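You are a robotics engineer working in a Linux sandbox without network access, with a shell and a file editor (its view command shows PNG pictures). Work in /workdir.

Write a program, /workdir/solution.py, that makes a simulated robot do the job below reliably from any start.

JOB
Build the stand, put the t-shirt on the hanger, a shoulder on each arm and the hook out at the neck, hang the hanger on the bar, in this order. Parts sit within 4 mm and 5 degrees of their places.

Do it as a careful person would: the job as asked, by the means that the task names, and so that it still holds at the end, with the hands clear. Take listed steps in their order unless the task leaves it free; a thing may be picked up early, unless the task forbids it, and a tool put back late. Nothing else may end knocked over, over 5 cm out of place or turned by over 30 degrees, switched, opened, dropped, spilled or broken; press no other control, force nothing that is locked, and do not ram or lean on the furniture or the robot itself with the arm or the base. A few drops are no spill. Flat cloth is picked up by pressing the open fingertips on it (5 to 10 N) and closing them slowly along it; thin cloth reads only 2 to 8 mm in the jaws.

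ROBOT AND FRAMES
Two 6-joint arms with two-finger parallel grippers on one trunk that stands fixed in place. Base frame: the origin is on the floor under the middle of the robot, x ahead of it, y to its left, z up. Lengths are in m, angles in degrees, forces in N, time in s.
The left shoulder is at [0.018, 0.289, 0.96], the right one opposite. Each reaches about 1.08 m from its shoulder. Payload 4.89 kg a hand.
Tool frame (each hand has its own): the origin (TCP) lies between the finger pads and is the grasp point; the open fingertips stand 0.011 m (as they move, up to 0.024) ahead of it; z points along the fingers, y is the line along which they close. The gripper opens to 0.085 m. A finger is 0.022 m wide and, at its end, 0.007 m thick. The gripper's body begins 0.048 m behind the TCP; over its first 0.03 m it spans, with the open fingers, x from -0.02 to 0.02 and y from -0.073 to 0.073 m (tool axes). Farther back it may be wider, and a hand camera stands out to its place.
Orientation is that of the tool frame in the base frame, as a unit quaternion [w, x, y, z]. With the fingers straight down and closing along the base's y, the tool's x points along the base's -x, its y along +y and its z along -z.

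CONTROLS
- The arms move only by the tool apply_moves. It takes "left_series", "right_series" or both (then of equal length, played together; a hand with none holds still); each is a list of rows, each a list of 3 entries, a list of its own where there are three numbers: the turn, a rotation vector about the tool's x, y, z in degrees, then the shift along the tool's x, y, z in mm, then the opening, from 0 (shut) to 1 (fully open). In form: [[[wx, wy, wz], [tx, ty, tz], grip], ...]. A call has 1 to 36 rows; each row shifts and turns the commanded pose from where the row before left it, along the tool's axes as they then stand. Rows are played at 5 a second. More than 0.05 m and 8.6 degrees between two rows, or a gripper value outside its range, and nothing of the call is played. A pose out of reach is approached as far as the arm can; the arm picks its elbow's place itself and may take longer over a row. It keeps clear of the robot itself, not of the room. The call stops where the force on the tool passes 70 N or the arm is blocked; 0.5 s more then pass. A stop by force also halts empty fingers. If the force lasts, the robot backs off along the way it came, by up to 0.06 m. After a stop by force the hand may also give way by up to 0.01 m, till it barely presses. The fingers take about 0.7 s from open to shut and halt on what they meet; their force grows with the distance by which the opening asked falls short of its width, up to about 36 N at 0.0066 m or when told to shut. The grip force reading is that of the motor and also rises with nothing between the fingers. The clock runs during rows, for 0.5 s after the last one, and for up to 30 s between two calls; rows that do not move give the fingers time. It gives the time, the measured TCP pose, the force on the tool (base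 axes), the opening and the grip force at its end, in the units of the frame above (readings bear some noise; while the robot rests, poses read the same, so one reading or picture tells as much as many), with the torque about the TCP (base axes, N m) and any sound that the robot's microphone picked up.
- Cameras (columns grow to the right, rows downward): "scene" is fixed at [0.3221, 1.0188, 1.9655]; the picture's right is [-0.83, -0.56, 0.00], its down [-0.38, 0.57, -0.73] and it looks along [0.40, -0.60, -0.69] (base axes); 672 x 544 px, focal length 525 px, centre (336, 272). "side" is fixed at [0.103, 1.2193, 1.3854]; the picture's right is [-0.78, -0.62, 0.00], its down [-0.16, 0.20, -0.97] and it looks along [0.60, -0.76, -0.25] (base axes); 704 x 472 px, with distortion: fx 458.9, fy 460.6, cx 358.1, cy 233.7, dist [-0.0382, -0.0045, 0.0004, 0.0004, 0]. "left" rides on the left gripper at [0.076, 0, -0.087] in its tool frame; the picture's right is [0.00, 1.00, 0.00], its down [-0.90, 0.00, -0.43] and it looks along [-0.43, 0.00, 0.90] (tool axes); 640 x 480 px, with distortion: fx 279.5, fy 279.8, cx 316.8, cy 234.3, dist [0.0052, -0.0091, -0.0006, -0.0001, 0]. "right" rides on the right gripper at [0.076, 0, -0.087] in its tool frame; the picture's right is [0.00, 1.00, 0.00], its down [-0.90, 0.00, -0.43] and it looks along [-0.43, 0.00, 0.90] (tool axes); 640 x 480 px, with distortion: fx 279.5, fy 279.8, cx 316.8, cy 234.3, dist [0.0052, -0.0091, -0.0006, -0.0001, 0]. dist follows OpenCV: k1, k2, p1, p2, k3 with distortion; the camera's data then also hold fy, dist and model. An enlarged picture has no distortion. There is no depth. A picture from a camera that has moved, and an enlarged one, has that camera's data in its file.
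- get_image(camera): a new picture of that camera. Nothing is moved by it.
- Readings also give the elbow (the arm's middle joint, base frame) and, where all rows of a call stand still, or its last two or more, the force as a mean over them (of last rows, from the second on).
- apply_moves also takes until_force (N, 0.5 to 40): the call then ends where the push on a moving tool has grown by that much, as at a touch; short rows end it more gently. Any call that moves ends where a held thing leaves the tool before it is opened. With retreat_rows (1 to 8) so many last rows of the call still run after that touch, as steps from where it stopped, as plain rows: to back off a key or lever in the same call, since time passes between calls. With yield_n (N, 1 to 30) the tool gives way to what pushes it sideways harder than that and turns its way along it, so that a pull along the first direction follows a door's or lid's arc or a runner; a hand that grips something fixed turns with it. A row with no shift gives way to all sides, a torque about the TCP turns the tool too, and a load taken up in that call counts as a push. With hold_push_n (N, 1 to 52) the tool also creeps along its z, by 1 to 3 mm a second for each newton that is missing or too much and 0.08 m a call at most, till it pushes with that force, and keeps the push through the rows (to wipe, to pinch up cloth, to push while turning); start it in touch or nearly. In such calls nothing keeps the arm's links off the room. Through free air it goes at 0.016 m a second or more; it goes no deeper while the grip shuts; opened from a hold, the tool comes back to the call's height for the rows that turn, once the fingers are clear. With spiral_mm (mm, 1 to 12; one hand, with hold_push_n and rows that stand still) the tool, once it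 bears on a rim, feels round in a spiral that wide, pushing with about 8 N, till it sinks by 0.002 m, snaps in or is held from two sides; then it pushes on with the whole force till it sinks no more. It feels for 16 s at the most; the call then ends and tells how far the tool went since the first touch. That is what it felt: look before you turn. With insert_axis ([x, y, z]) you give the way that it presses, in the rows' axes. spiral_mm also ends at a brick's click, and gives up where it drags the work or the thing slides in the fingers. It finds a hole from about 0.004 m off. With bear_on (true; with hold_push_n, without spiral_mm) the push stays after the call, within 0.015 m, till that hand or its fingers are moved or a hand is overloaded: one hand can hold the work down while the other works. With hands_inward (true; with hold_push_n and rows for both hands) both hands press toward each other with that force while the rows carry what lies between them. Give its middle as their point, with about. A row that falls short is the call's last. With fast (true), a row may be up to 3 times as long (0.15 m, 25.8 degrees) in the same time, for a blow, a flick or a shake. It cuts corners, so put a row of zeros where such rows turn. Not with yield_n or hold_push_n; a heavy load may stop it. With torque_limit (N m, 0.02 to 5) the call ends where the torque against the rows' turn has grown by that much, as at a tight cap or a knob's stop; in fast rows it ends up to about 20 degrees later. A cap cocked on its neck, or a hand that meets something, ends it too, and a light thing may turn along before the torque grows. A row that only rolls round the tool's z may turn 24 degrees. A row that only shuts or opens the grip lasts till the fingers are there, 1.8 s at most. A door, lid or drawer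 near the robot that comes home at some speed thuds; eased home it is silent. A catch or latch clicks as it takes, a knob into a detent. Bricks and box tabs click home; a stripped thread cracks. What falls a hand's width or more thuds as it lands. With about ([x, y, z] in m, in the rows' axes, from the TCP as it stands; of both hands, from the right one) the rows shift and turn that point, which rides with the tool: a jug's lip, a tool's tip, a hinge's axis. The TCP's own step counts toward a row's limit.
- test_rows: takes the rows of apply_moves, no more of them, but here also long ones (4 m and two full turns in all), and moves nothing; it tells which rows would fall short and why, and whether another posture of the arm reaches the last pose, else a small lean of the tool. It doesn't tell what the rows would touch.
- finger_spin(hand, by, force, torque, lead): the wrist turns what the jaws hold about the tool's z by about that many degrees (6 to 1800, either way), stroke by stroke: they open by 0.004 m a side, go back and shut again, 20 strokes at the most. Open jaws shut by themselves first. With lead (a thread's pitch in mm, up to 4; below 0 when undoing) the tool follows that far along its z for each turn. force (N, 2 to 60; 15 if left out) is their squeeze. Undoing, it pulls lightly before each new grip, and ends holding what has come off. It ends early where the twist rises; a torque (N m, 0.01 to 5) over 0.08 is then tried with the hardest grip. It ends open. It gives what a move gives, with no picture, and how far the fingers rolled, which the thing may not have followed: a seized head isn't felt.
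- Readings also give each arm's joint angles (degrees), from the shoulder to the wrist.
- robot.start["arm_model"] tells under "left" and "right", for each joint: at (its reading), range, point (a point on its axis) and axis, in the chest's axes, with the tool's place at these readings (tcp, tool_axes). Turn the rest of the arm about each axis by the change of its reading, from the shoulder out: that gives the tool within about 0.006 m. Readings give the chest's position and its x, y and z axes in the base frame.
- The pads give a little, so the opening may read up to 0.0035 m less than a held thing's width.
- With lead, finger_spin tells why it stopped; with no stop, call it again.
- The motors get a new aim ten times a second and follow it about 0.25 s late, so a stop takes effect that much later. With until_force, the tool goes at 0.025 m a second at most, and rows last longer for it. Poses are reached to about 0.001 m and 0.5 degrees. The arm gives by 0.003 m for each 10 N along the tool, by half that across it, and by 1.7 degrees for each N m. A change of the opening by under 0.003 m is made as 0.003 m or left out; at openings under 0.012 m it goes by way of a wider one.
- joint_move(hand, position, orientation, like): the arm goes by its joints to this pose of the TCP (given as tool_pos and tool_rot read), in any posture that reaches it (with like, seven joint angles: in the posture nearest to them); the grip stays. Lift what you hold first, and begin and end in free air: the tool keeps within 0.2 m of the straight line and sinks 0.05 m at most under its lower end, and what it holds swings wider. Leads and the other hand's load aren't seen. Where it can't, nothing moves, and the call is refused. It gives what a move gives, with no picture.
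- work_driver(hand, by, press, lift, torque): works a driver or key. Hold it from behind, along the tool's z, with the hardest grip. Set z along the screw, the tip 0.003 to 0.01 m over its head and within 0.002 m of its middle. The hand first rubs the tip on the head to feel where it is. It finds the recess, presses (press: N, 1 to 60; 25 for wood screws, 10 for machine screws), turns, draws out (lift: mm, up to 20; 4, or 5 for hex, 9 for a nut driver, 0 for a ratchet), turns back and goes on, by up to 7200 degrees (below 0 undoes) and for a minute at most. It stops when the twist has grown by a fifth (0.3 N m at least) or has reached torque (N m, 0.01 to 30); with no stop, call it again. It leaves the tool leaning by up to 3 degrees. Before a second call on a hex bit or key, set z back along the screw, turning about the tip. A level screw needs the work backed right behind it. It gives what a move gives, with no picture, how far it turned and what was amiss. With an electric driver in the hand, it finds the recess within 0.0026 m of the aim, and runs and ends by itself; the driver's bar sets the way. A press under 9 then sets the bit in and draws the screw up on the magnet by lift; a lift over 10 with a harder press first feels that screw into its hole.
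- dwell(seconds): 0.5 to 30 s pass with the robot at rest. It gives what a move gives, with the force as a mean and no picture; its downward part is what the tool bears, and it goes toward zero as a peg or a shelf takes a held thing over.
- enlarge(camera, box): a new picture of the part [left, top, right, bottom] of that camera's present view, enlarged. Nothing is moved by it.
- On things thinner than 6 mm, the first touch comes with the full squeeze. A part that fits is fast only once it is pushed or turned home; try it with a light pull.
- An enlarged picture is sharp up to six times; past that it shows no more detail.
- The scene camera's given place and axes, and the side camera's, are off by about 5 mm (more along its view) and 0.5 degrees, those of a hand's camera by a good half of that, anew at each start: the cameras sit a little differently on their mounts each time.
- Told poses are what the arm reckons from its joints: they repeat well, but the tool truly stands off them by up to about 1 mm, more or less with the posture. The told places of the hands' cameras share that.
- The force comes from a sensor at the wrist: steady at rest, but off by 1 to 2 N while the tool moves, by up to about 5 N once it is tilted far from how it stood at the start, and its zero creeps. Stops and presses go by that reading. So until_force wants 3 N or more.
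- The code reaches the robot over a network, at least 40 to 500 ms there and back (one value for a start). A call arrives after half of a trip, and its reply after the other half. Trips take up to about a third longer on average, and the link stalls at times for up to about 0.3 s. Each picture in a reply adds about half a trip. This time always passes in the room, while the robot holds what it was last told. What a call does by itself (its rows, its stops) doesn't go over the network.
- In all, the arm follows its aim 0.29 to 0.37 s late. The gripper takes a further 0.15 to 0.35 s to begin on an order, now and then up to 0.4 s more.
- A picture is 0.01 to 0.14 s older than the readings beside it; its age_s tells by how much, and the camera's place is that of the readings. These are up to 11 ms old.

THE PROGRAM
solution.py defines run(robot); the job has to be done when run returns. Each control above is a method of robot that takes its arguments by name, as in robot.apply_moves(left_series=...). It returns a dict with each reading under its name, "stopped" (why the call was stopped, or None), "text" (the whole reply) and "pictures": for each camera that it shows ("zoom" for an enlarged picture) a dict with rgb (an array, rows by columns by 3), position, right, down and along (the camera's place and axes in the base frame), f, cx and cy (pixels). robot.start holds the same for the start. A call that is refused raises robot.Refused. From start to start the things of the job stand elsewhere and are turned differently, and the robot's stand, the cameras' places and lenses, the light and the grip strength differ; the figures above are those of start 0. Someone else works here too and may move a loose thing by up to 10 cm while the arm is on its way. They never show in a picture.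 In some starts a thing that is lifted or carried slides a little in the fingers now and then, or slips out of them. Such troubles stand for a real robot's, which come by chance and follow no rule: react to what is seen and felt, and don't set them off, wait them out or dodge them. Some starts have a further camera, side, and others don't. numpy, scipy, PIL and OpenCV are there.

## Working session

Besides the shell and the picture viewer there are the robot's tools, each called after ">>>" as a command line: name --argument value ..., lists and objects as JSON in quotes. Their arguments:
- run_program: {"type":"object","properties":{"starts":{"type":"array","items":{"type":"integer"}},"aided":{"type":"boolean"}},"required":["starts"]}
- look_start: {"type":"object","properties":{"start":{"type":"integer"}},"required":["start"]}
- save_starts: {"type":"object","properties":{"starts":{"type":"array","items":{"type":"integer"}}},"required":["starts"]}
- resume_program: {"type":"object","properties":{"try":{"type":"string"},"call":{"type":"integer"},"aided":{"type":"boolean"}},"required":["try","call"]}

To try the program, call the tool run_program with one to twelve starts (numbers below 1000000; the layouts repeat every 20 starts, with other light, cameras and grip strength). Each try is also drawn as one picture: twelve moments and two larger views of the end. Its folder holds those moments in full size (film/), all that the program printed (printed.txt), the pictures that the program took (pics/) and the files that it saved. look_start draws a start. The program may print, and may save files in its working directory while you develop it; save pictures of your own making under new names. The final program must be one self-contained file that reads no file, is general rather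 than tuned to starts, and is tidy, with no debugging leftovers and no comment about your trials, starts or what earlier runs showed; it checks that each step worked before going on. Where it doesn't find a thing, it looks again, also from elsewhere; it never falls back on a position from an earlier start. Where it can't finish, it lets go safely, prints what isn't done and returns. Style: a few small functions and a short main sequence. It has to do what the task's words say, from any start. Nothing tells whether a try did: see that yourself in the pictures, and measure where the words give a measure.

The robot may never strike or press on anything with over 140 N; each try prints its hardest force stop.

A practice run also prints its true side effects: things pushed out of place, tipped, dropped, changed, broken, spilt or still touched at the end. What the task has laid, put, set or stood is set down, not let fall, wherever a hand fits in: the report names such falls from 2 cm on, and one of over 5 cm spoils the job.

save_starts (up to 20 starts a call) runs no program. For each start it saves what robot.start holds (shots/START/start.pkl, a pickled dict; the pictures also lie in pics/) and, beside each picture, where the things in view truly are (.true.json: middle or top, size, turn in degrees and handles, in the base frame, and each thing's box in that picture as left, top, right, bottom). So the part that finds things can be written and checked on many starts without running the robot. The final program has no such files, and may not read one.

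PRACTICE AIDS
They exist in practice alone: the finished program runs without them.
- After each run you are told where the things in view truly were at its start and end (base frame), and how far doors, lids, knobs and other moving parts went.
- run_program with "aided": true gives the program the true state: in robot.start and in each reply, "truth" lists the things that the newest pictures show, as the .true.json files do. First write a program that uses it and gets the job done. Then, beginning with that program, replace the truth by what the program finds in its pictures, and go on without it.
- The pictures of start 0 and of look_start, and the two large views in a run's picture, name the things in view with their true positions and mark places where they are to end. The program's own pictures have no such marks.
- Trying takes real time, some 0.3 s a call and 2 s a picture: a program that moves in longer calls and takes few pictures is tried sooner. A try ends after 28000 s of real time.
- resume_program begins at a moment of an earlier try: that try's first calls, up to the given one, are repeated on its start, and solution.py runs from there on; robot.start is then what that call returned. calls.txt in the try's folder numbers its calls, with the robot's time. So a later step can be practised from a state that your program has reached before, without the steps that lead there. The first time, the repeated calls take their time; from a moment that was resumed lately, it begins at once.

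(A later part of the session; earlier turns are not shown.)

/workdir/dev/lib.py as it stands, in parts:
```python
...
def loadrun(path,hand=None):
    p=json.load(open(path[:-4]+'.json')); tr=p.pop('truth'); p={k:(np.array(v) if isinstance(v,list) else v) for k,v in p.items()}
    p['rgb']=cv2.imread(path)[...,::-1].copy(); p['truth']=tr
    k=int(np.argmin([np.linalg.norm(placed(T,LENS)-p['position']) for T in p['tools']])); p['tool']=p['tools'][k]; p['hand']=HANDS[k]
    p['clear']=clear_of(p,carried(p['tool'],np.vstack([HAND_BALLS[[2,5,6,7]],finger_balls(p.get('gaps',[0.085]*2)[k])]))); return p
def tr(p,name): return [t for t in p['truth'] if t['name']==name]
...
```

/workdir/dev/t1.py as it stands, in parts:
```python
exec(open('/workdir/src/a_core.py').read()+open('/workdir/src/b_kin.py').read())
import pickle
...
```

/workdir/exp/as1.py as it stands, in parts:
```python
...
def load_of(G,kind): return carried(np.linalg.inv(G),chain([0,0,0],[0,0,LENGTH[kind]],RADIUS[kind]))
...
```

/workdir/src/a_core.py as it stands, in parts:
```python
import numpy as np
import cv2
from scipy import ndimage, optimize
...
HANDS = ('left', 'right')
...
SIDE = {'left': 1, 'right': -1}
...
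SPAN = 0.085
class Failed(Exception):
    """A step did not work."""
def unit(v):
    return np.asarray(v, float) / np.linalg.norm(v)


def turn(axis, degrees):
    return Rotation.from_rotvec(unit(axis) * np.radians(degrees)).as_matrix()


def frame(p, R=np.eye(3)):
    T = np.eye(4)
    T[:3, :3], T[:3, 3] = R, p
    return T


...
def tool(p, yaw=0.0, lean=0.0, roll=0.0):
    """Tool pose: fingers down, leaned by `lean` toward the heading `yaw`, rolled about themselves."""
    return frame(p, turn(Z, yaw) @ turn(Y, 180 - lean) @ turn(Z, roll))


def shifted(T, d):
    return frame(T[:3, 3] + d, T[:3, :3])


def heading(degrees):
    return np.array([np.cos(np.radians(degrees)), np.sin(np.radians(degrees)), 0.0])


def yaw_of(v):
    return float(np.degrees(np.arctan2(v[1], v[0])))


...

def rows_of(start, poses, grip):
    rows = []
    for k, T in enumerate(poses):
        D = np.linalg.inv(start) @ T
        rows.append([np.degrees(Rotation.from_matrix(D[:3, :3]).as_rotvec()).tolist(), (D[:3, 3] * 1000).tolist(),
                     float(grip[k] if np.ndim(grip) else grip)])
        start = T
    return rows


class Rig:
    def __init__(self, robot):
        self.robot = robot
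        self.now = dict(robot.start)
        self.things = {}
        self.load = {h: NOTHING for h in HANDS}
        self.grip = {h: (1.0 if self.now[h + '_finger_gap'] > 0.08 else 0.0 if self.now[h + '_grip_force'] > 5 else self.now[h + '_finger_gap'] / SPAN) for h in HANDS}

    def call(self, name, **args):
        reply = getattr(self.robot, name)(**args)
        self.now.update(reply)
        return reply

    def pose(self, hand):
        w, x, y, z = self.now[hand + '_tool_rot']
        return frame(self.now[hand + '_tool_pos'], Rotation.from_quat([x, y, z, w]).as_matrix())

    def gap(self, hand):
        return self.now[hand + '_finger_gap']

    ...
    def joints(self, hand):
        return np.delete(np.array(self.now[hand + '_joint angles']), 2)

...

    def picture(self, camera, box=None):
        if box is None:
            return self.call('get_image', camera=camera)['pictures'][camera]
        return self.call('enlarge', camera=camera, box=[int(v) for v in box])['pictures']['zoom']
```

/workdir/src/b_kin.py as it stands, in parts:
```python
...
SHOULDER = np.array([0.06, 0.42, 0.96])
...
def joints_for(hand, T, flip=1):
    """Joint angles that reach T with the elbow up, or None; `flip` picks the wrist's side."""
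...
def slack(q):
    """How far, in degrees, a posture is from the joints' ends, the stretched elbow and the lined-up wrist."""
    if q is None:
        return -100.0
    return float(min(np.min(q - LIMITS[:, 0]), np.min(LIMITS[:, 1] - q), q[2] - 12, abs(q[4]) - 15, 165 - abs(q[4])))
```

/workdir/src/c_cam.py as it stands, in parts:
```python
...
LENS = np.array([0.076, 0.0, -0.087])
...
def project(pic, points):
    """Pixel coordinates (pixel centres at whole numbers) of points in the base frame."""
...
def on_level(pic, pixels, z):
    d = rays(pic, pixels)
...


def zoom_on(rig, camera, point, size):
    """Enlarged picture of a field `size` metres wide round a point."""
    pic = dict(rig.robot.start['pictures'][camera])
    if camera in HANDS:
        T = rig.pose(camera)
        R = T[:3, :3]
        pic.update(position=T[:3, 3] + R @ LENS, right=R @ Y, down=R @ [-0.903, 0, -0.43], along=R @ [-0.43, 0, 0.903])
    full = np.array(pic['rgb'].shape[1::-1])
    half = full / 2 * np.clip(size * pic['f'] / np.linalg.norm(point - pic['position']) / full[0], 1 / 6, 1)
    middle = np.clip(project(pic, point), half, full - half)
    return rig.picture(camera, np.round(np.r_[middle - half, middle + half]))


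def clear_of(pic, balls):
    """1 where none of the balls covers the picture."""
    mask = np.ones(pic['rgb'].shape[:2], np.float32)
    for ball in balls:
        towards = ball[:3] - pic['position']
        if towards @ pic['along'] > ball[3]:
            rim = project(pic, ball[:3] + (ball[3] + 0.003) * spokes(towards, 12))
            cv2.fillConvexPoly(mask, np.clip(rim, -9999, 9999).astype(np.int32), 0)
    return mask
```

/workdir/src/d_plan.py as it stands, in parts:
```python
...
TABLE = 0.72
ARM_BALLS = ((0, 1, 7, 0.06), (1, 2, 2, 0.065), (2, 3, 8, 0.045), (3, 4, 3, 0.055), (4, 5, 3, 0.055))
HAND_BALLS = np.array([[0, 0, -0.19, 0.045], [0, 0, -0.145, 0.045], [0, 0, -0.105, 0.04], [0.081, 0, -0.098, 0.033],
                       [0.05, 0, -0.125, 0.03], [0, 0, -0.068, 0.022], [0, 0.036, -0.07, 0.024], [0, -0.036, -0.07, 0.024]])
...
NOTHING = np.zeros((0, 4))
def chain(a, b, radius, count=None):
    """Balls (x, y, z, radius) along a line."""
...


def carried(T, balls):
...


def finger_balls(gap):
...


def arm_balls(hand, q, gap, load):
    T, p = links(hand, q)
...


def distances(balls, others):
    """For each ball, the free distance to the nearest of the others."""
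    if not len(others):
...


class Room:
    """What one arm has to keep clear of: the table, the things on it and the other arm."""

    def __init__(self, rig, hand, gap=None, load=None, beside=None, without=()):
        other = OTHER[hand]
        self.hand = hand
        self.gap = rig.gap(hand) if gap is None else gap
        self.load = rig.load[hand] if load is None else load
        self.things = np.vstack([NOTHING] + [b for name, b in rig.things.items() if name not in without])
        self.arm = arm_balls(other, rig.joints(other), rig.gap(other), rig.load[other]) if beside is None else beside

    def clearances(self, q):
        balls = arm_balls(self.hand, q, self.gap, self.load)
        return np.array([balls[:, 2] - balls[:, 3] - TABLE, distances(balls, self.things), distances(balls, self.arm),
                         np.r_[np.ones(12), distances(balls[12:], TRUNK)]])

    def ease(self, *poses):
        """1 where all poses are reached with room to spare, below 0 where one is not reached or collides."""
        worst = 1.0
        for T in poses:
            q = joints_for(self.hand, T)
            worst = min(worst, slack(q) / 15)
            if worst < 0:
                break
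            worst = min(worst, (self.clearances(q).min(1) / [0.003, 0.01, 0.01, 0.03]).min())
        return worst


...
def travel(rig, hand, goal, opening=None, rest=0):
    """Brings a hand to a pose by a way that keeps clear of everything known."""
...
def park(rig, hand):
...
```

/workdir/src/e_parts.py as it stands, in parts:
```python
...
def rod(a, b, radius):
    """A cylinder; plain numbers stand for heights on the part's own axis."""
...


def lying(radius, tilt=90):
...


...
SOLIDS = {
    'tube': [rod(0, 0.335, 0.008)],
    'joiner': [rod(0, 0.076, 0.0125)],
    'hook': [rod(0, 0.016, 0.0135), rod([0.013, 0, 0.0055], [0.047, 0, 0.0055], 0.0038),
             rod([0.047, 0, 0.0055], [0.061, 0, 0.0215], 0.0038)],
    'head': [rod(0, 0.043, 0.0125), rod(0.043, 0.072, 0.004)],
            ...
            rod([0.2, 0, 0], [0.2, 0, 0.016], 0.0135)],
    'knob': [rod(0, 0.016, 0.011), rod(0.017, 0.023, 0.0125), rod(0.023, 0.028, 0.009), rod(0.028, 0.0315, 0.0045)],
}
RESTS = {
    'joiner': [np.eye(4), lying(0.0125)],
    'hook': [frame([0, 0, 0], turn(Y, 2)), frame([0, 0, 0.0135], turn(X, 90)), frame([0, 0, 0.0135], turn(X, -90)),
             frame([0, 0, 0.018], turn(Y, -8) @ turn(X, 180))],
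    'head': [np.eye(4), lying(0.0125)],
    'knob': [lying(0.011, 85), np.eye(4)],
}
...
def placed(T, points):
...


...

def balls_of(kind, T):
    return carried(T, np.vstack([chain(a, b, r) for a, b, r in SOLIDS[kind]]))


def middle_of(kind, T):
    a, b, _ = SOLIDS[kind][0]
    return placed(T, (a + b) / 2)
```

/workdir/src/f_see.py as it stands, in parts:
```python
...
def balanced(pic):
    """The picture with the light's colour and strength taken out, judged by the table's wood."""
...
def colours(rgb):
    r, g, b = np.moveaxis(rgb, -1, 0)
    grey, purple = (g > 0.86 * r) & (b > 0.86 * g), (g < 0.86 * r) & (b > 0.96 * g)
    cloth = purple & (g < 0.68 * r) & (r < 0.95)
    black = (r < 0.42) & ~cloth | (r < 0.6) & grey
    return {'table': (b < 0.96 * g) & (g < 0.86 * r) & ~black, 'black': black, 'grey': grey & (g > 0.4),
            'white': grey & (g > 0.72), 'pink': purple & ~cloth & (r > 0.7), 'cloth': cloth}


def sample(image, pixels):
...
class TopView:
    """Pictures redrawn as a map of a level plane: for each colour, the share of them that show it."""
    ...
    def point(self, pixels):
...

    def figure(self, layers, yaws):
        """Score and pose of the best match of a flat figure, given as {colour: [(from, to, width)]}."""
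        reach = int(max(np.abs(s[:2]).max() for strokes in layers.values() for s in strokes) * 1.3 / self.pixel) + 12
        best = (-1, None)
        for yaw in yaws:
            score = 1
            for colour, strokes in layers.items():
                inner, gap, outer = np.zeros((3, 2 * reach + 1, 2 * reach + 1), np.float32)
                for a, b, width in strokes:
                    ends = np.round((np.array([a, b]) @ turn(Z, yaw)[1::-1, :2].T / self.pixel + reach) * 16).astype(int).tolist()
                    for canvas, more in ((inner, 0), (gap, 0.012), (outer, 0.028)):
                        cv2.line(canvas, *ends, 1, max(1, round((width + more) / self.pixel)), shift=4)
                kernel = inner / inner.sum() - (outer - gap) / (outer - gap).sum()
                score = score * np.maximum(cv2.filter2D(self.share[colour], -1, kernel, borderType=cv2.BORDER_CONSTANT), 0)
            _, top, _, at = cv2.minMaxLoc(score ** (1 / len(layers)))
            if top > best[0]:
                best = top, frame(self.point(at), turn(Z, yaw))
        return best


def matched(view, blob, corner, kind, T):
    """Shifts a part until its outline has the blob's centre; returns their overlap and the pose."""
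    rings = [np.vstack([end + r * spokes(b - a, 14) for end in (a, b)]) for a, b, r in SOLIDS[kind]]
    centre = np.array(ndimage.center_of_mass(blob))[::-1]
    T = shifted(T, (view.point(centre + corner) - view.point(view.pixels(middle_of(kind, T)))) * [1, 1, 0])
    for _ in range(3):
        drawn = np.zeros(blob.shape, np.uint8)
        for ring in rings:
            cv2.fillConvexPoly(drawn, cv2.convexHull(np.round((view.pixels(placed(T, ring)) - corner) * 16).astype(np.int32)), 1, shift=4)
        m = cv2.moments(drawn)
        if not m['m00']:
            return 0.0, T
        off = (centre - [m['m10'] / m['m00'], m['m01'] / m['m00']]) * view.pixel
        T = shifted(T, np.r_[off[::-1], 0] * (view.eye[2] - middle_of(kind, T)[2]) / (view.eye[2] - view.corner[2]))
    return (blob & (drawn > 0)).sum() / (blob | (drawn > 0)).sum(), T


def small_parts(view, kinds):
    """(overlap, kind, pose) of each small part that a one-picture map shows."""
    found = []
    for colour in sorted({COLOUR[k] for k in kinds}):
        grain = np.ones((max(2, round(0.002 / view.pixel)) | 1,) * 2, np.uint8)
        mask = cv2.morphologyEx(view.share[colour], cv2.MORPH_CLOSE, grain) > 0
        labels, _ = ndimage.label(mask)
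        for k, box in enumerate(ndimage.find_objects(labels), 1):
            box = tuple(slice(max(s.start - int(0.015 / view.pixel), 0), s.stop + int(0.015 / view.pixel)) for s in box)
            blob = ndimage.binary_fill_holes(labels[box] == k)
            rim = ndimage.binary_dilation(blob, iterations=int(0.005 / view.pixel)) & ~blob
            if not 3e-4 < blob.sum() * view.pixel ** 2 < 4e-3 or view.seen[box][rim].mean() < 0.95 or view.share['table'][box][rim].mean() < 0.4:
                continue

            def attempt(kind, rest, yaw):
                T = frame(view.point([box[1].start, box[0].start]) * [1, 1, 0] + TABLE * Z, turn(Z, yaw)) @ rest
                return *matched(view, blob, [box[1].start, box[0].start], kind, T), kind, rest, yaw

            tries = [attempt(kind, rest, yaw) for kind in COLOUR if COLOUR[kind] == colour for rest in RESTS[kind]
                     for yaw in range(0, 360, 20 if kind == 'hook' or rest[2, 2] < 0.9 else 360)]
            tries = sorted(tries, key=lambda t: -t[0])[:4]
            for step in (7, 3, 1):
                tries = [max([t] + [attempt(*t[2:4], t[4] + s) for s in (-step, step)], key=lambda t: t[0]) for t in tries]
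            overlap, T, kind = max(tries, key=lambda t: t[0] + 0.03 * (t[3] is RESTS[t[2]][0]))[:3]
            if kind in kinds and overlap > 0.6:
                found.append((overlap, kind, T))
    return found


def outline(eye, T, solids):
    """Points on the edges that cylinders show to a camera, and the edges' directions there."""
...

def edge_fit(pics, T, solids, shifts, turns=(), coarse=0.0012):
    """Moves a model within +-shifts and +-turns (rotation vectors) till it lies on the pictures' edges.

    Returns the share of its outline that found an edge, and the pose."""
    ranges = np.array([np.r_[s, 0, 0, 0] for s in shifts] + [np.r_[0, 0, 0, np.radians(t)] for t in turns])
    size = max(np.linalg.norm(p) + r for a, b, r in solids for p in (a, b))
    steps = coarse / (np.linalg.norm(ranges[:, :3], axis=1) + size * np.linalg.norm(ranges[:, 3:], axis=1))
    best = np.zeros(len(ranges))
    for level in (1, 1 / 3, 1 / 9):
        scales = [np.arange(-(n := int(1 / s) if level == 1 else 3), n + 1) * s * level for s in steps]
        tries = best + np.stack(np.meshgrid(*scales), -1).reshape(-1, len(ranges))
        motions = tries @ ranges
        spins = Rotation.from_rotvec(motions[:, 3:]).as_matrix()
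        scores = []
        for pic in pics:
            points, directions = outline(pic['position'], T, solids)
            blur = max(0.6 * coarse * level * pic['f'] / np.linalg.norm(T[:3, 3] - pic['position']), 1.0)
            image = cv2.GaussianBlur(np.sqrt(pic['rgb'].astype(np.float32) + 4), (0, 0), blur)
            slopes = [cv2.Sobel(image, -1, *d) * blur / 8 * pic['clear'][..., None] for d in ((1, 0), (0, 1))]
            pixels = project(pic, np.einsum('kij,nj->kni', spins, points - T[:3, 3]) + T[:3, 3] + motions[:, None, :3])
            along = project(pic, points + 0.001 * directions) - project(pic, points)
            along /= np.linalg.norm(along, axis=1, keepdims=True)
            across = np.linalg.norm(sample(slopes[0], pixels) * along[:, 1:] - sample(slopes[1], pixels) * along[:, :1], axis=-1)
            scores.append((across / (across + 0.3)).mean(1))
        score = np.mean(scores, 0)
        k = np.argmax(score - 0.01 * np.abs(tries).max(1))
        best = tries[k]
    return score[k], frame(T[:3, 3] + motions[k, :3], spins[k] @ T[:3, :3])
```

View /tmp/m1.png

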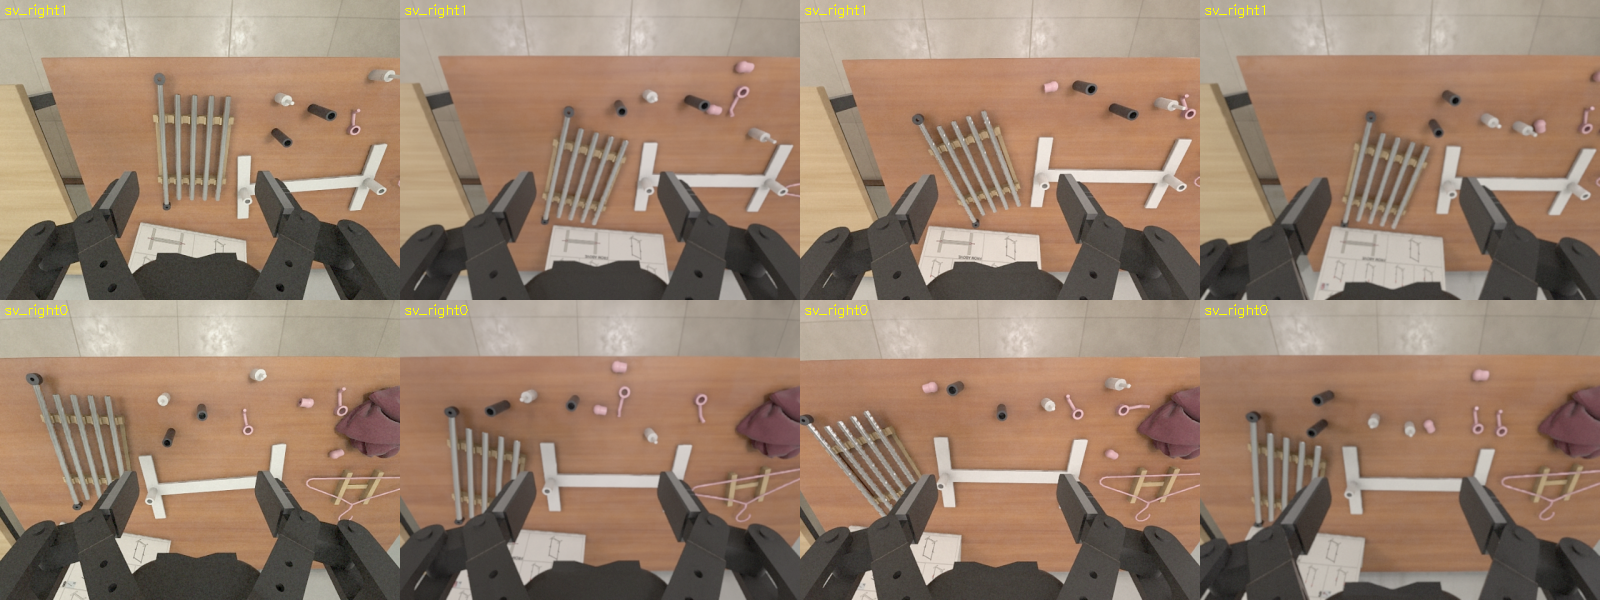

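```bash
cd /workdir && cp -r src /tmp/src_old && cp -r src dev/src_018 && python3 - <<'E'
import re
p='src/a_core.py'; s=open(p).read()
s=s.replace("import numpy as np\n","from itertools import product\n\nimport numpy as np\n",1)
s=s.replace('''def rows_of(''','''def choose(options, rate, trouble):
    """The first option that rates well, else the best one that is possible at all."""
    best, top = None, 0
    for option in options:
        score = rate(option)
        if score >= 0.7:
            return option
        if score > top:
            best, top = option, score
    if not top:
        raise Failed(trouble)
    return best


def rows_of(''')
s=s.replace('''class Rig:
''','''class Rig:
    """The robot, its last readings and what it knows of the things round it."""

''')
s=s.replace('''        self.things = {}
        self.load = {h: NOTHING for h in HANDS}
''','''        self.fixed = {}
        self.loose = []
        self.held = dict.fromkeys(HANDS)
        self.sockets = {}
        self.mounts = {h: np.zeros(6) for h in HANDS}
''')
s=s[:s.index("    def picture(")]+'''    def picture(self, camera, box=None):
        """A picture, with the camera's place corrected and a mask of what the robot doesn't hide."""
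        if box is None:
            pic = self.call('get_image', camera=camera)['pictures'][camera]
        else:
            pic = self.call('enlarge', camera=camera, box=[int(v) for v in box])['pictures']['zoom']
        pic = {key: np.array(value) if isinstance(value, list) else value for key, value in pic.items()}
        balls = [arm_balls(h, self.joints(h), self.gap(h), NOTHING) for h in HANDS if h != camera]
        if camera in HANDS:
            pic = remounted(dict(pic, tool=self.pose(camera)), self.mounts[camera])
            balls.append(carried(pic['tool'], np.vstack([HAND_BALLS[[2, 5, 6, 7]], finger_balls(self.gap(camera))])))
        return dict(pic, clear=clear_of(pic, np.vstack(balls)))
'''
open(p,'w').write(s)

p='src/c_cam.py'; s=open(p).read()
a=s.index("def zoom_on"); b=s.index("def clear_of")
s=s[:a]+'''def remounted(pic, change):
    """A hand camera's picture as if the camera were shifted and turned on its mount."""
    R = pic['tool'][:3, :3]
    W = R @ Rotation.from_rotvec(change[3:6]).as_matrix() @ R.T
    return dict(pic, position=pic['position'] + R @ change[:3], **{k: W @ pic[k] for k in ('right', 'down', 'along')})


def camera_at(rig, hand, T):
    R = T[:3, :3]
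    return dict(rig.robot.start['pictures'][hand], position=T[:3, 3] + R @ LENS, right=R @ Y,
                down=R @ [-0.903, 0, -0.43], along=R @ [-0.43, 0, 0.903])


def in_view(pic, point, margin=25):
    pixel = project(pic, point)
    return bool((pixel > margin).all() and (pixel < np.array(pic['rgb'].shape[1::-1]) - margin).all())


def zoom_on(rig, camera, point, size):
    """Enlarged picture of a field `size` metres wide round a point."""
    pic = camera_at(rig, camera, rig.pose(camera)) if camera in HANDS else rig.robot.start['pictures'][camera]
    full = np.array(pic['rgb'].shape[1::-1])
    half = full / 2 * np.clip(size * pic['f'] / np.linalg.norm(point - pic['position']) / full[0], 1 / 6, 1)
    middle = np.clip(project(pic, point), half, full - half)
    return rig.picture(camera, np.round(np.r_[middle - half, middle + half]))


def sighting(target, distance, yaw, lean, roll=0, off=5):
    """Tool pose whose camera sees a target along a heading and lean, `off` degrees aside of the fingers' line."""
    R = tool(target, yaw, lean, roll)[:3, :3]
    return frame(target - distance * R[:, 2] - R @ turn(Y, off) @ LENS, R @ turn(Y, off))


'''+s[b:]
open(p,'w').write(s)

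p='src/d_plan.py'; s=open(p).read()
s=s.replace("(3, 4, 3, 0.055)","(3, 4, 3, 0.078)")
s=s.replace('''        self.load = rig.load[hand] if load is None else load
        self.things = np.vstack([NOTHING] + [b for name, b in rig.things.items() if name not in without])
        self.arm = arm_balls(other, rig.joints(other), rig.gap(other), rig.load[other]) if beside is None else beside
''','''        self.load = load_of(rig, hand) if load is None else load
        self.things = np.vstack([NOTHING] + [balls for name, balls in rig.fixed.items() if name not in without]
                                + [part.balls() for part in rig.loose if part not in without])
        self.arm = arm_balls(other, rig.joints(other), rig.gap(other), load_of(rig, other)) if beside is None else beside
''')
s=s.replace('''class Room:''','''def load_of(rig, hand):
    return rig.held[hand].balls() if rig.held[hand] else NOTHING


def outward(hand, point):
    """The heading from a shoulder to a point."""
    return yaw_of(point - SHOULDER * [1, SIDE[hand], 1])


class Room:''')
s=s.replace("[0.003, 0.01, 0.01, 0.03]","[0.003, 0.005, 0.008, 0.03]")
open(p,'w').write(s)

p='src/e_parts.py'; s=open(p).read()
s=s.replace("""    'knob': [rod(0, 0.016, 0.011), rod(0.017, 0.023, 0.0125), rod(0.023, 0.028, 0.009), rod(0.028, 0.0315, 0.0045)],
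""","""    'knob': [rod(0, 0.015, 0.0104), rod(0.015, 0.024, 0.0119), rod(0.024, 0.028, 0.0095), rod(0.028, 0.0312, 0.0052)],
    'eye': [rod(0, 0.016, 0.0135), rod([0.0135, 0, 0.008], [0.03, 0, 0.008], 0.008)],
""")
s=s.replace("""RESTS = {
""","""RESTS = {
    'tube': [lying(0.008)],
    'bar': [np.eye(4)],
""")
s=s.replace("lying(0.011, 85)","lying(0.0104, 85)")
a=s.index("def balls_of")
s=s[:a]+'''def middle_of(kind, T):
    a, b, _ = SOLIDS[kind][0]
    return placed(T, (a + b) / 2)


class Part:
    """A part with its pose: in the base frame where it lies, in the tool frame while it is held."""

    def __init__(self, kind, pose, score=1.0):
        self.kind, self.pose, self.score = kind, pose, score
        self.middle = middle_of(kind, pose)

    def balls(self):
        return carried(self.pose, np.vstack([chain(a, b, r) for a, b, r in SOLIDS[self.kind]]))
'''
open(p,'w').write(s)
E
cat > /tmp/t.py <<'E'
exec(open('/workdir/dev/lib.py').read())
# rack colour
for d in sorted(glob.glob('/workdir/runs/018_*'))[:8]:
    p=loadrun(d+'/rack.png'); t=tr(p,'steel tube'); c=np.mean([x['centre'] for x in t],0); a=heading(tr(p,'top bar')[0]['yaw']); n=np.cross(Z,a)
    im=balanced(p); pts=np.array([np.array(x['centre'])+s*0.1*a+0.021*n-0.01*Z for x in t for s in (1,-1)])
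    v=np.median(sample(im,project(p,pts)),0); print(d[-4:],v,v/v[0],t[0]['yaw'],tr(p,'top bar')[0]['yaw'])
E
python3 /tmp/t.py
```

```text
t107 [1.0412 0.8509 0.6282] [1.     0.8172 0.6034] -72.0 18.0
rt20 [1.1697 0.9511 0.6948] [1.     0.8131 0.594 ] -75.0 15.0
t208 [0.974  0.7967 0.5712] [1.     0.8179 0.5865] -97.0 -7.0
rt26 [1.0904 0.9054 0.6391] [1.     0.8303 0.5861] -92.0 -2.0
rt33 [1.0751 0.8667 0.6211] [1.     0.8061 0.5777] -106.0 -16.0
rt41 [1.0218 0.8197 0.5746] [1.     0.8021 0.5623] -100.0 -10.0
rt54 [1.0955 0.8913 0.638 ] [1.     0.8136 0.5823] -97.0 -7.0
rt59 [1.0389 0.8309 0.5889] [1.     0.7998 0.5669] -107.0 -17.0
```

```bash
cd /workdir && python3 - <<'E'
p='src/f_see.py'; s=open(p).read()
s=s.replace("""'white': grey & (g > 0.72), 'pink': purple & ~cloth & (r > 0.7), 'cloth': cloth}""",
"""'white': grey & (g > 0.72), 'pink': purple & ~cloth & (r > 0.7), 'cloth': cloth,
            'rack': (g > 0.76 * r) & (g < 0.86 * r) & (b < 0.77 * g) & (r > 0.8)}""")
a=s.index("    def figure("); b=s.index("def matched")
s=s[:a]+'''    def figure(self, colour, strokes, yaws):
        """For each place, the best match of a flat figure of strokes (from, to, width) and its yaw."""
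        reach = int(max(np.linalg.norm(end) for s in strokes for end in s[:2]) / self.pixel + 0.04 / self.pixel)
        best, best_yaw = np.zeros((2,) + self.seen.shape)
        for yaw in yaws:
            inner, gap, outer = np.zeros((3, 2 * reach + 1, 2 * reach + 1), np.float32)
            for a, b, width in strokes:
                ends = np.round((np.array([a, b]) @ turn(Z, yaw)[1::-1, :2].T / self.pixel + reach) * 16).astype(int).tolist()
                for canvas, more in ((inner, 0), (gap, 0.012), (outer, 0.028)):
                    cv2.line(canvas, *ends, 1, max(1, round((width + more) / self.pixel)), shift=4)
            kernel = inner / inner.sum() - (outer - gap) / (outer - gap).sum()
            score = cv2.filter2D(self.share[colour], -1, kernel, borderType=cv2.BORDER_CONSTANT)
            best_yaw[score > best] = yaw
            best = np.maximum(best, score)
        return best, best_yaw

    def peak(self, scores, yaws):
        _, top, _, at = cv2.minMaxLoc(scores)
        return top, frame(self.point(at), turn(Z, yaws[at[::-1]]))

    def strip(self, colour, T, length, width):
        """A colour's share on a millimetre grid along the x axis of T."""
        grid = np.stack(np.meshgrid(np.arange(-width / 2, width / 2 + 5e-4, 0.001), np.arange(-length / 2, length / 2 + 5e-4, 0.001), 0), -1)
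        return sample(self.share[colour], (placed(T, grid[:, :, 0, [1, 0, 2]]) - self.corner)[..., 1::-1] / self.pixel)


def rods(view):
    """The tubes and the bar that a map at the rack's height shows."""
    scores, yaws = view.figure('grey', [((-0.16, 0), (0.16, 0), 0.008)], range(-90, 90, 2))
    places = view.point(np.stack(np.meshgrid(*map(np.arange, scores.shape[::-1])), -1))
    found = []
    while (peak := view.peak(scores, yaws))[0] > 0.72:
        score, T = peak
        local = np.abs((places - T[:3, 3]) @ T[:3, :3])
        scores[(local[..., 0] < 0.3) & (local[..., 1] < 0.025)] = 0
        strip = view.strip('grey', T, 0.6, 0.028)
        runs, _ = ndimage.label(ndimage.uniform_filter1d(strip.sum(1), 7) > 5)
        along = np.flatnonzero(runs == np.bincount(runs[200:400]).argmax())
        slope, side = np.polyfit(along - along.mean(), strip[along] @ np.arange(-14, 15) / (strip[along].sum(1) + 1e-3), 1)
        T = T @ frame([along.mean() / 1000 - 0.3, side / 1000, 0], turn(Z, np.degrees(slope)))
        if view.strip('rack', T, 0.3, 0.05).mean() < 0.01:
            T[:3, 3] += (T[:3, 3] - view.eye) * (T[2, 3] - TABLE - 0.008) / (view.eye[2] - T[2, 3])
        if 315 < len(along) < 355:
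            found.append(Part('tube', T @ frame(-0.1675 * X, turn(Y, 90)), score))
        elif 355 <= len(along) < 440:
            found.append(Part('bar', shifted(T, -0.008 * Z), score))
    return found


'''+s[b:]
s=s.replace('''def small_parts(view, kinds):
    """(overlap, kind, pose) of each small part that a one-picture map shows."""''','''def small_parts(view):
    """The small parts that a one-picture map shows."""''')
s=s.replace("for colour in sorted({COLOUR[k] for k in kinds}):","for colour in sorted(set(COLOUR.values())):")
s=s.replace("""            if kind in kinds and overlap > 0.6:
                found.append((overlap, kind, T))""","""            if overlap > 0.62:
                found.append(Part(kind, T, overlap))""")
a=s.index("def edge_fit")
s=s[:a]+'''def slopes_of(pic, blur):
    image = cv2.GaussianBlur(np.sqrt(pic['rgb'].astype(np.float32) + 4), (0, 0), blur)
    return np.dstack([cv2.Sobel(image, -1, *d) * blur / 8 for d in ((1, 0), (0, 1))])


def edge_fit(pics, T, solids, shifts, turns=()):
    """Moves a model within +-shifts and +-turns (rotation vectors) till it lies on the pictures' edges.

    Returns the share of its outline that found an edge, and the pose."""
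    ranges = np.array([np.r_[s, 0, 0, 0] for s in shifts] + [np.r_[0, 0, 0, np.radians(t)] for t in turns])
    size = max(np.linalg.norm(p) + r for a, b, r in solids for p in (a, b))
    spans = np.linalg.norm(ranges[:, :3], axis=1) + size * np.linalg.norm(ranges[:, 3:], axis=1)
    step = next(s for s in np.arange(0.001, 1, 0.0002) if np.prod(2 * (spans // s) + 1) < 5000)
    best, counts = np.zeros(len(ranges)), spans // step
    while step > 0.0001:
        scales = [np.arange(-n, n + 1) * step / span for n, span in zip(counts, spans)]
        tries = best + np.stack(np.meshgrid(*scales), -1).reshape(-1, len(ranges))
        motions = tries @ ranges
        spins = Rotation.from_rotvec(motions[:, 3:]).as_matrix()
        score = 0
        for pic in pics:
            points, directions = outline(pic['position'], T, solids)
            slopes = slopes_of(pic, max(0.6 * step * pic['f'] / np.linalg.norm(T[:3, 3] - pic['position']), 1.2))
            pixels = project(pic, (points - T[:3, 3]) @ spins.transpose(0, 2, 1) + T[:3, 3] + motions[:, None, :3])
            along = project(pic, points + 0.001 * directions) - project(pic, points)
            along /= np.linalg.norm(along, axis=1, keepdims=True)
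            across = np.linalg.norm(sample(slopes[..., :3].copy(), pixels) * along[:, 1:] - sample(slopes[..., 3:].copy(), pixels) * along[:, :1], axis=-1)
            score = score + (across / (across + 0.3)).mean(1) / len(pics)
        k = np.argmax(score - 0.01 * np.abs(tries).max(1))
        best, step, counts = tries[k], step / 2, np.full(len(ranges), 2 if len(ranges) < 5 else 1)
    return score[k], frame(T[:3, 3] + motions[k, :3], spins[k] @ T[:3, :3])
'''
open(p,'w').write(s)
E
cat > src/g_find.py <<'E'


# ---------------------------------------------------------------- finding things

SOCKET_TOP, RACK_HEIGHT = 0.782, 0.746
BASE_FIGURE = [((-0.2, 0), (0.2, 0), 0.036), ((-0.2, -0.11), (-0.2, 0.11), 0.036), ((0.2, -0.11), (0.2, 0.11), 0.036)]
SOCKET = [rod(0, 0.0001, 0.00845), rod(-0.03, 0, 0.0145)]


def look_at(rig, hand, target, size, views, also=()):
    """Goes to the first of the views (arguments of `sighting`) that is reached and unobstructed; takes a picture."""
    room = Room(rig, hand, gap=None if rig.held[hand] else SPAN)
    blockers = np.vstack([room.arm, room.things])

    def rate(T):
        if slack(joints_for(hand, T)) < 0:
            return 0
        eye = placed(T, LENS)
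        lines = [chain(eye, p + 0.045 * unit(eye - p), 0.003) for p in (target, *also)]
        return min(room.ease(T), distances(np.vstack(lines), blockers).min() / 0.01)

    T = choose((sighting(target, *view) for view in views), rate, f'the {hand} camera has no view of {target.round(2)}')
    travel(rig, hand, T, None if rig.held[hand] else 1)
    return zoom_on(rig, hand, target, size)


def from_above(hand, target, distance):
    return [(distance, outward(hand, target) + yaw, lean, 0, off)
            for lean, off in ((0, 5), (12, 5), (25, 10), (38, 10), (50, 15)) for yaw in (0, 30, -30, 60, -60)]


def overview(rig, shift):
    pics = []
    for hand in HANDS:
        for y in (0.12, 0.42):
            travel(rig, hand, tool(np.array([0.66, SIDE[hand] * y, 1.1]) + shift), None if rig.held[hand] else 1)
            pics.append(rig.picture(hand))
        park(rig, hand)
    return pics


def distinct(parts):
    kept = []
    for part in sorted(parts, key=lambda p: -p.score):
        if all(np.linalg.norm(part.middle - other.middle) > 0.03 for other in kept):
            kept.append(part)
    return kept


def raise_post(rig, hand, top):
    foot = rig.sockets[hand]
    rig.fixed[hand] = chain([*foot[:2], TABLE], [*foot[:2], top], 0.016 + 0.02 * (top - SOCKET_TOP))


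def note_base(rig, view):
    score, T = view.peak(*view.figure('white', BASE_FIGURE, range(20, 162, 2)))
    if score < 0.45:
        raise Failed('the base is not in sight')
    rig.fixed['base'] = carried(T, np.vstack([chain([*a, -0.012], [*b, -0.012], 0.017) for a, b, _ in BASE_FIGURE]))
    for hand in HANDS:
        socket = placed(T, [0.2 * SIDE[hand], 0, SOCKET_TOP - T[2, 3]])
        if hand not in rig.sockets or np.linalg.norm(socket - rig.sockets[hand]) > 0.012:
            rig.sockets[hand] = socket
        raise_post(rig, hand, rig.fixed[hand][-1, 2] if hand in rig.fixed else SOCKET_TOP)


def survey(rig, attempt=0):
    """Looks over the table, from elsewhere at each attempt, and notes what lies where."""
    pics = overview(rig, ([0, 0, 0], [-0.08, -0.1, 0.03], [0.02, 0.1, -0.03])[attempt % 3])
    view = TopView(pics, [0.8, 0, 0.732], (0.45, 0.9), 0.003)
    note_base(rig, view)
    heap = view.point(9 * np.argwhere(ndimage.minimum_filter(view.share['cloth'], 5)[::9, ::9] > 0.6)[:, ::-1])
    rig.fixed['shirt'] = np.column_stack([heap, np.full(len(heap), 0.045)])
    small = [part for pic in pics for part in small_parts(TopView([pic], [*pic['position'][:2], 0.735] + 0.1 * X, (0.3, 0.36), 0.0012))]
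    long = [part for pic in pics for part in rods(TopView([pic], [*pic['position'][:2], RACK_HEIGHT] + 0.2 * X, (0.45, 0.45), 0.003))]
    rig.loose = distinct(small + long)
    behind = max([rig.sockets['right'][0] + 0.13] + [part.balls()[:, 0].max() for part in long])
    rig.fixed['sheet'] = np.vstack([chain([behind + x, -0.8, z], [behind + x, 0, z], 0.06, 17) for x, z in ((0.085, 0.77), (0.13, 0.86), (0.18, 0.95))])


def inspect(rig, hand, part):
    """Looks at a loose part from close by; returns it as it now lies, or None if it isn't there."""
    spot, long = part.middle, part.kind in ('tube', 'bar')
    pic = look_at(rig, hand, spot, 0.9 if long else 0.17, from_above(hand, spot, 0.4 if long else 0.22))
    if long:
        found = rods(TopView([pic], [*spot[:2], RACK_HEIGHT], (0.33, 0.33), 0.002))
    else:
        found = small_parts(TopView([pic], [*spot[:2], 0.735], (0.1, 0.1), 0.0005))
    found = [p for p in found if p.score > 0.7]
    rig.loose = found + [p for p in rig.loose if p is not part and all(np.linalg.norm(p.middle - q.middle) > 0.03 for q in found)]
    return next((p for p in found if p.kind == part.kind and np.linalg.norm(p.middle - spot) < 0.025), None)


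def calibrate(rig, hand):
    """Finds how the hand's camera sits on its mount, from several views of its socket."""
    socket, pics = rig.sockets[hand], []
    for distance, lean, roll, off in ((0.2, 15, 70, 5), (0.2, 15, -70, 5), (0.26, 5, 140 * SIDE[hand], 20), (0.25, 30, 0, 30), (0.2, 45, 0, 5)):
        views = [(distance, outward(hand, socket) + yaw, lean + more, roll, off) for more in (0, 12, 24) for yaw in (0, 25, -25)]
        pics.append(look_at(rig, hand, socket, 0.09, views))
    pixels = [project(pic, edge_fit([pic], frame(socket), SOCKET, [0.018 * X, 0.018 * Y])[1][:3, 3]) for pic in pics]

    def errors(x):
        misses = [on_level(remounted(pic, x), pixel, SOCKET_TOP)[:2] - x[6:] for pic, pixel in zip(pics, pixels)]
        return np.r_[np.ravel(misses) / 0.0003, x[:3] / 0.003, x[3:6] / 0.005]

    fit = optimize.least_squares(errors, np.r_[np.zeros(6), socket[:2]], x_scale=0.003)
    if fit.cost > 30:
        raise Failed(f'the views of the {hand} socket disagree')
    rig.mounts[hand], rig.sockets[hand] = rig.mounts[hand] + fit.x[:6], np.r_[fit.x[6:], SOCKET_TOP]
E
cat > dev/lib.py <<'E'
import glob
for f in sorted(glob.glob('/workdir/src/[a-y]_*.py')): exec(compile(open(f).read(),f,'exec'))
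import json, pickle, os, sys, time
np.set_printoptions(precision=4,suppress=True,linewidth=180)
def loadpic(path):
    p=json.load(open(path[:-4]+'.json')); p={k:(np.array(v) if isinstance(v,list) else v) for k,v in p.items()}
    p['rgb']=cv2.imread(path)[...,::-1].copy(); return p
def wr(name,im,gamma=1):
    im=np.asarray(im)
    if im.dtype==bool: im=im*255
    if gamma!=1: im=255*(im/255.)**gamma
    im=np.clip(im,0,255).astype(np.uint8)
    cv2.imwrite(name,im[...,::-1] if im.ndim==3 else im)
def ortho(pic,centre,size,z,px=0.0005,yaw=0):
    """top view: image up = +x (rotated by yaw), image left = +y"""
    nx,ny=int(size[0]/px),int(size[1]/px)
    i,j=np.mgrid[:nx,:ny]
    P=np.array([centre[0],centre[1],z])+((nx/2-i)*px)[...,None]*heading(yaw)+((ny/2-j)*px)[...,None]*heading(yaw+90)
    uv=project(pic,P).astype(np.float32)
    return cv2.remap(pic['rgb'],uv[...,0],uv[...,1],cv2.INTER_CUBIC)
def loadrun(path,hand=None):
    p=json.load(open(path[:-4]+'.json')); tr=p.pop('truth'); p={k:(np.array(v) if isinstance(v,list) else v) for k,v in p.items()}
    p['rgb']=cv2.imread(path)[...,::-1].copy(); p['truth']=tr
    k=int(np.argmin([np.linalg.norm(placed(T,LENS)-p['position']) for T in p['tools']])); p['tool']=p['tools'][k]; p['hand']=HANDS[k]
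    p['clear']=clear_of(p,carried(p['tool'],np.vstack([HAND_BALLS[[2,5,6,7]],finger_balls(p.get('gaps',[0.085]*2)[k])]))); return p
def tr(p,name): return [t for t in p['truth'] if t['name']==name]
NAMES={'joiner':'tube joiner','hook':'side hook','head':'post head','knob':'end knob','tube':'steel tube','bar':'top bar'}
def alltruth(pics):
    return list({(t['name'],tuple(t['centre'])):t for p in pics for t in p['truth']}.values())
def overlay(p,T,solids,col=(0,255,0),im=None):
    im=(255*(p['rgb']/255.)**0.7).astype(np.uint8).copy() if im is None else im
    for u in project(p,outline(p['position'],T,solids)[0]): cv2.circle(im,tuple(np.round(u).astype(int)),1,col,-1)
    return im
def sheet(ims,cols,w,name='/tmp/m1.png'):
    ims=[cv2.resize(i,(w,w*3//4),interpolation=cv2.INTER_AREA) for i in ims]; ims+=[ims[0]*0]*(-len(ims)%cols)
    wr(name,np.vstack([np.hstack(ims[k:k+cols]) for k in range(0,len(ims),cols)]))
E
cat > /tmp/t.py <<'E'
exec(open('/workdir/dev/lib.py').read())
class R: pass
for d in sorted(glob.glob('/workdir/runs/018_*')):
    pics=[loadrun(f) for f in sorted(glob.glob(d+'/sv_*.png'))]; th=alltruth(pics)
    overview=lambda rig,s: pics
    rig=R(); rig.fixed={}; rig.sockets={}; t0=time.time(); survey(rig); dt=time.time()-t0
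    b=[t for t in th if t['name']=='rail base'][0]; e=[rig.sockets[h][:2]-(np.array(b['centre'])-SIDE[h]*0.2*heading(b['yaw']))[:2] for h in HANDS]
    out=[]
    for p in rig.loose:
        ds=[np.linalg.norm(np.array(t['centre'][:2])-(p.middle+(0.025*p.pose[:3,0] if p.kind=='hook' else 0))[:2]) for t in th if t['name']==NAMES[p.kind]]
        out.append(f'{p.kind[:2]}{p.score:.2f}/{min(ds)*1000:.0f}')
    print(d[-4:],f'{dt:.0f}s',np.round(np.array(e)*1000).ravel(),len(rig.fixed['shirt']),' '.join(sorted(out)))
    p=loadrun(d+'/rack.png'); c=np.array(tr(p,'top bar')[0]['centre'])+[0,0.08,0]
    print('    ',[(q.kind,round(q.score,2),min((np.round((q.middle-t['centre'])*1000,0) for t in tr(p,NAMES[q.kind])),key=np.linalg.norm).tolist()) for q in rods(TopView([p],c,(0.33,0.33),0.002))])
E
python3 /tmp/t.py
```

```text
t107 5s [ 2. -0. -4.  0.] 29 ba0.90/10 he0.91/2 he0.92/1 ho0.92/2 ho0.93/1 jo0.77/2 jo0.79/1 jo0.87/29 kn0.92/8 kn0.94/7 tu0.88/8 tu0.89/8 tu0.90/7 tu0.92/8
     [('tube', 0.99, [3.0, 1.0, 0.0]), ('tube', 0.99, [4.0, 0.0, 0.0]), ('tube', 0.98, [9.0, 3.0, 0.0]), ('bar', 0.98, [1.0, -0.0, 0.0])]
rt20 5s [ 3.  1. -3.  1.] 27 ba0.83/9 he0.72/585 he0.86/6 he0.89/5 ho0.84/7 ho0.91/2 jo0.83/1 jo0.84/1 kn0.96/12 kn0.96/9 tu0.88/2 tu0.89/2 tu0.91/65 tu0.93/4 tu0.98/5
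     [('tube', 0.99, [7.0, 3.0, 0.0]), ('tube', 0.99, [2.0, 0.0, 0.0]), ('tube', 0.98, [-0.0, -1.0, 0.0]), ('bar', 0.98, [2.0, -1.0, 0.0]), ('tube', 0.97, [13.0, 5.0, 0.0])]
t208 5s [ 0. -0. -0. -0.] 24 ba0.90/7 he0.83/4 he0.87/5 ho0.80/4 ho0.90/1 jo0.72/208 jo0.78/4 jo0.85/4 kn0.89/2 kn0.93/9 tu0.87/7 tu0.87/7 tu0.88/7 tu0.89/6
     [('tube', 0.99, [3.0, 5.0, 0.0]), ('tube', 0.99, [3.0, 5.0, 0.0]), ('tube', 0.99, [4.0, 4.0, 0.0]), ('tube', 0.98, [3.0, 5.0, 0.0]), ('bar', 0.96, [5.0, 5.0, 0.0])]
rt26 5s [-9. -1. -3. -1.] 31 ba0.97/11 he0.78/1 he0.84/3 ho0.86/1 ho0.87/1 jo0.80/3 jo0.81/28 jo0.85/5 kn0.83/8 kn0.94/9 tu0.84/1 tu0.88/1 tu0.88/1 tu0.99/2
     [('tube', 1.0, [-1.0, -0.0, 0.0]), ('tube', 1.0, [0.0, -0.0, 0.0]), ('tube', 1.0, [-0.0, -0.0, 0.0]), ('tube', 1.0, [-1.0, 0.0, 0.0]), ('bar', 0.98, [4.0, 0.0, 0.0])]
rt33 5s [-7.  1. -1.  1.] 30 ba0.87/5 he0.72/232 he0.85/1 he0.89/4 ho0.84/6 ho0.89/1 jo0.81/5 jo0.82/1 kn0.94/7 kn0.95/7 tu0.92/4 tu0.94/3 tu0.94/4 tu0.96/4
     [('tube', 1.0, [-0.0, -1.0, 0.0]), ('tube', 1.0, [1.0, -0.0, 0.0]), ('tube', 1.0, [0.0, -0.0, 0.0]), ('tube', 1.0, [1.0, -0.0, 0.0]), ('tube', 1.0, [-35.0, -35.0, 0.0])]
rt41 5s [-1. -4. -1. -4.] 34 he0.72/4 he0.77/1 ho0.89/7 ho0.93/1 jo0.73/3 jo0.78/6 jo0.84/35 kn0.85/12 kn0.94/9 tu0.89/61 tu0.91/6 tu0.97/1
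     [('tube', 1.0, [1.0, -1.0, 0.0]), ('tube', 1.0, [0.0, -1.0, 0.0]), ('tube', 1.0, [1.0, -1.0, 0.0]), ('tube', 1.0, [-0.0, -2.0, 0.0]), ('bar', 0.98, [0.0, 0.0, 0.0])]
rt54 5s [-4.  1.  2.  1.] 24 ba0.88/6 he0.85/3 he0.91/1 ho0.91/1 ho0.91/2 jo0.77/1 jo0.77/2 kn0.91/8 kn0.94/9 tu0.91/4 tu0.92/5 tu0.95/2 tu0.98/4
     [('tube', 1.0, [3.0, 1.0, 0.0]), ('tube', 1.0, [3.0, 2.0, 0.0]), ('tube', 1.0, [3.0, 2.0, 0.0]), ('tube', 0.99, [3.0, 1.0, 0.0]), ('bar', 0.98, [6.0, 2.0, 0.0])]
rt59 5s [ -4.   1. -10.   1.] 29 ba0.87/6 he0.62/317 he0.87/4 he0.88/2 ho0.82/3 ho0.86/4 jo0.76/5 jo0.85/5 kn0.96/5 kn0.97/10 tu0.92/3 tu0.92/5 tu0.93/5 tu0.94/3
     [('tube', 0.98, [-1.0, -0.0, 0.0]), ('tube', 0.98, [-0.0, 1.0, 0.0]), ('tube', 0.98, [-0.0, -1.0, 0.0]), ('tube', 0.98, [-1.0, -3.0, 0.0]), ('tube', 0.98, [-37.0, -36.0, 0.0])]
```

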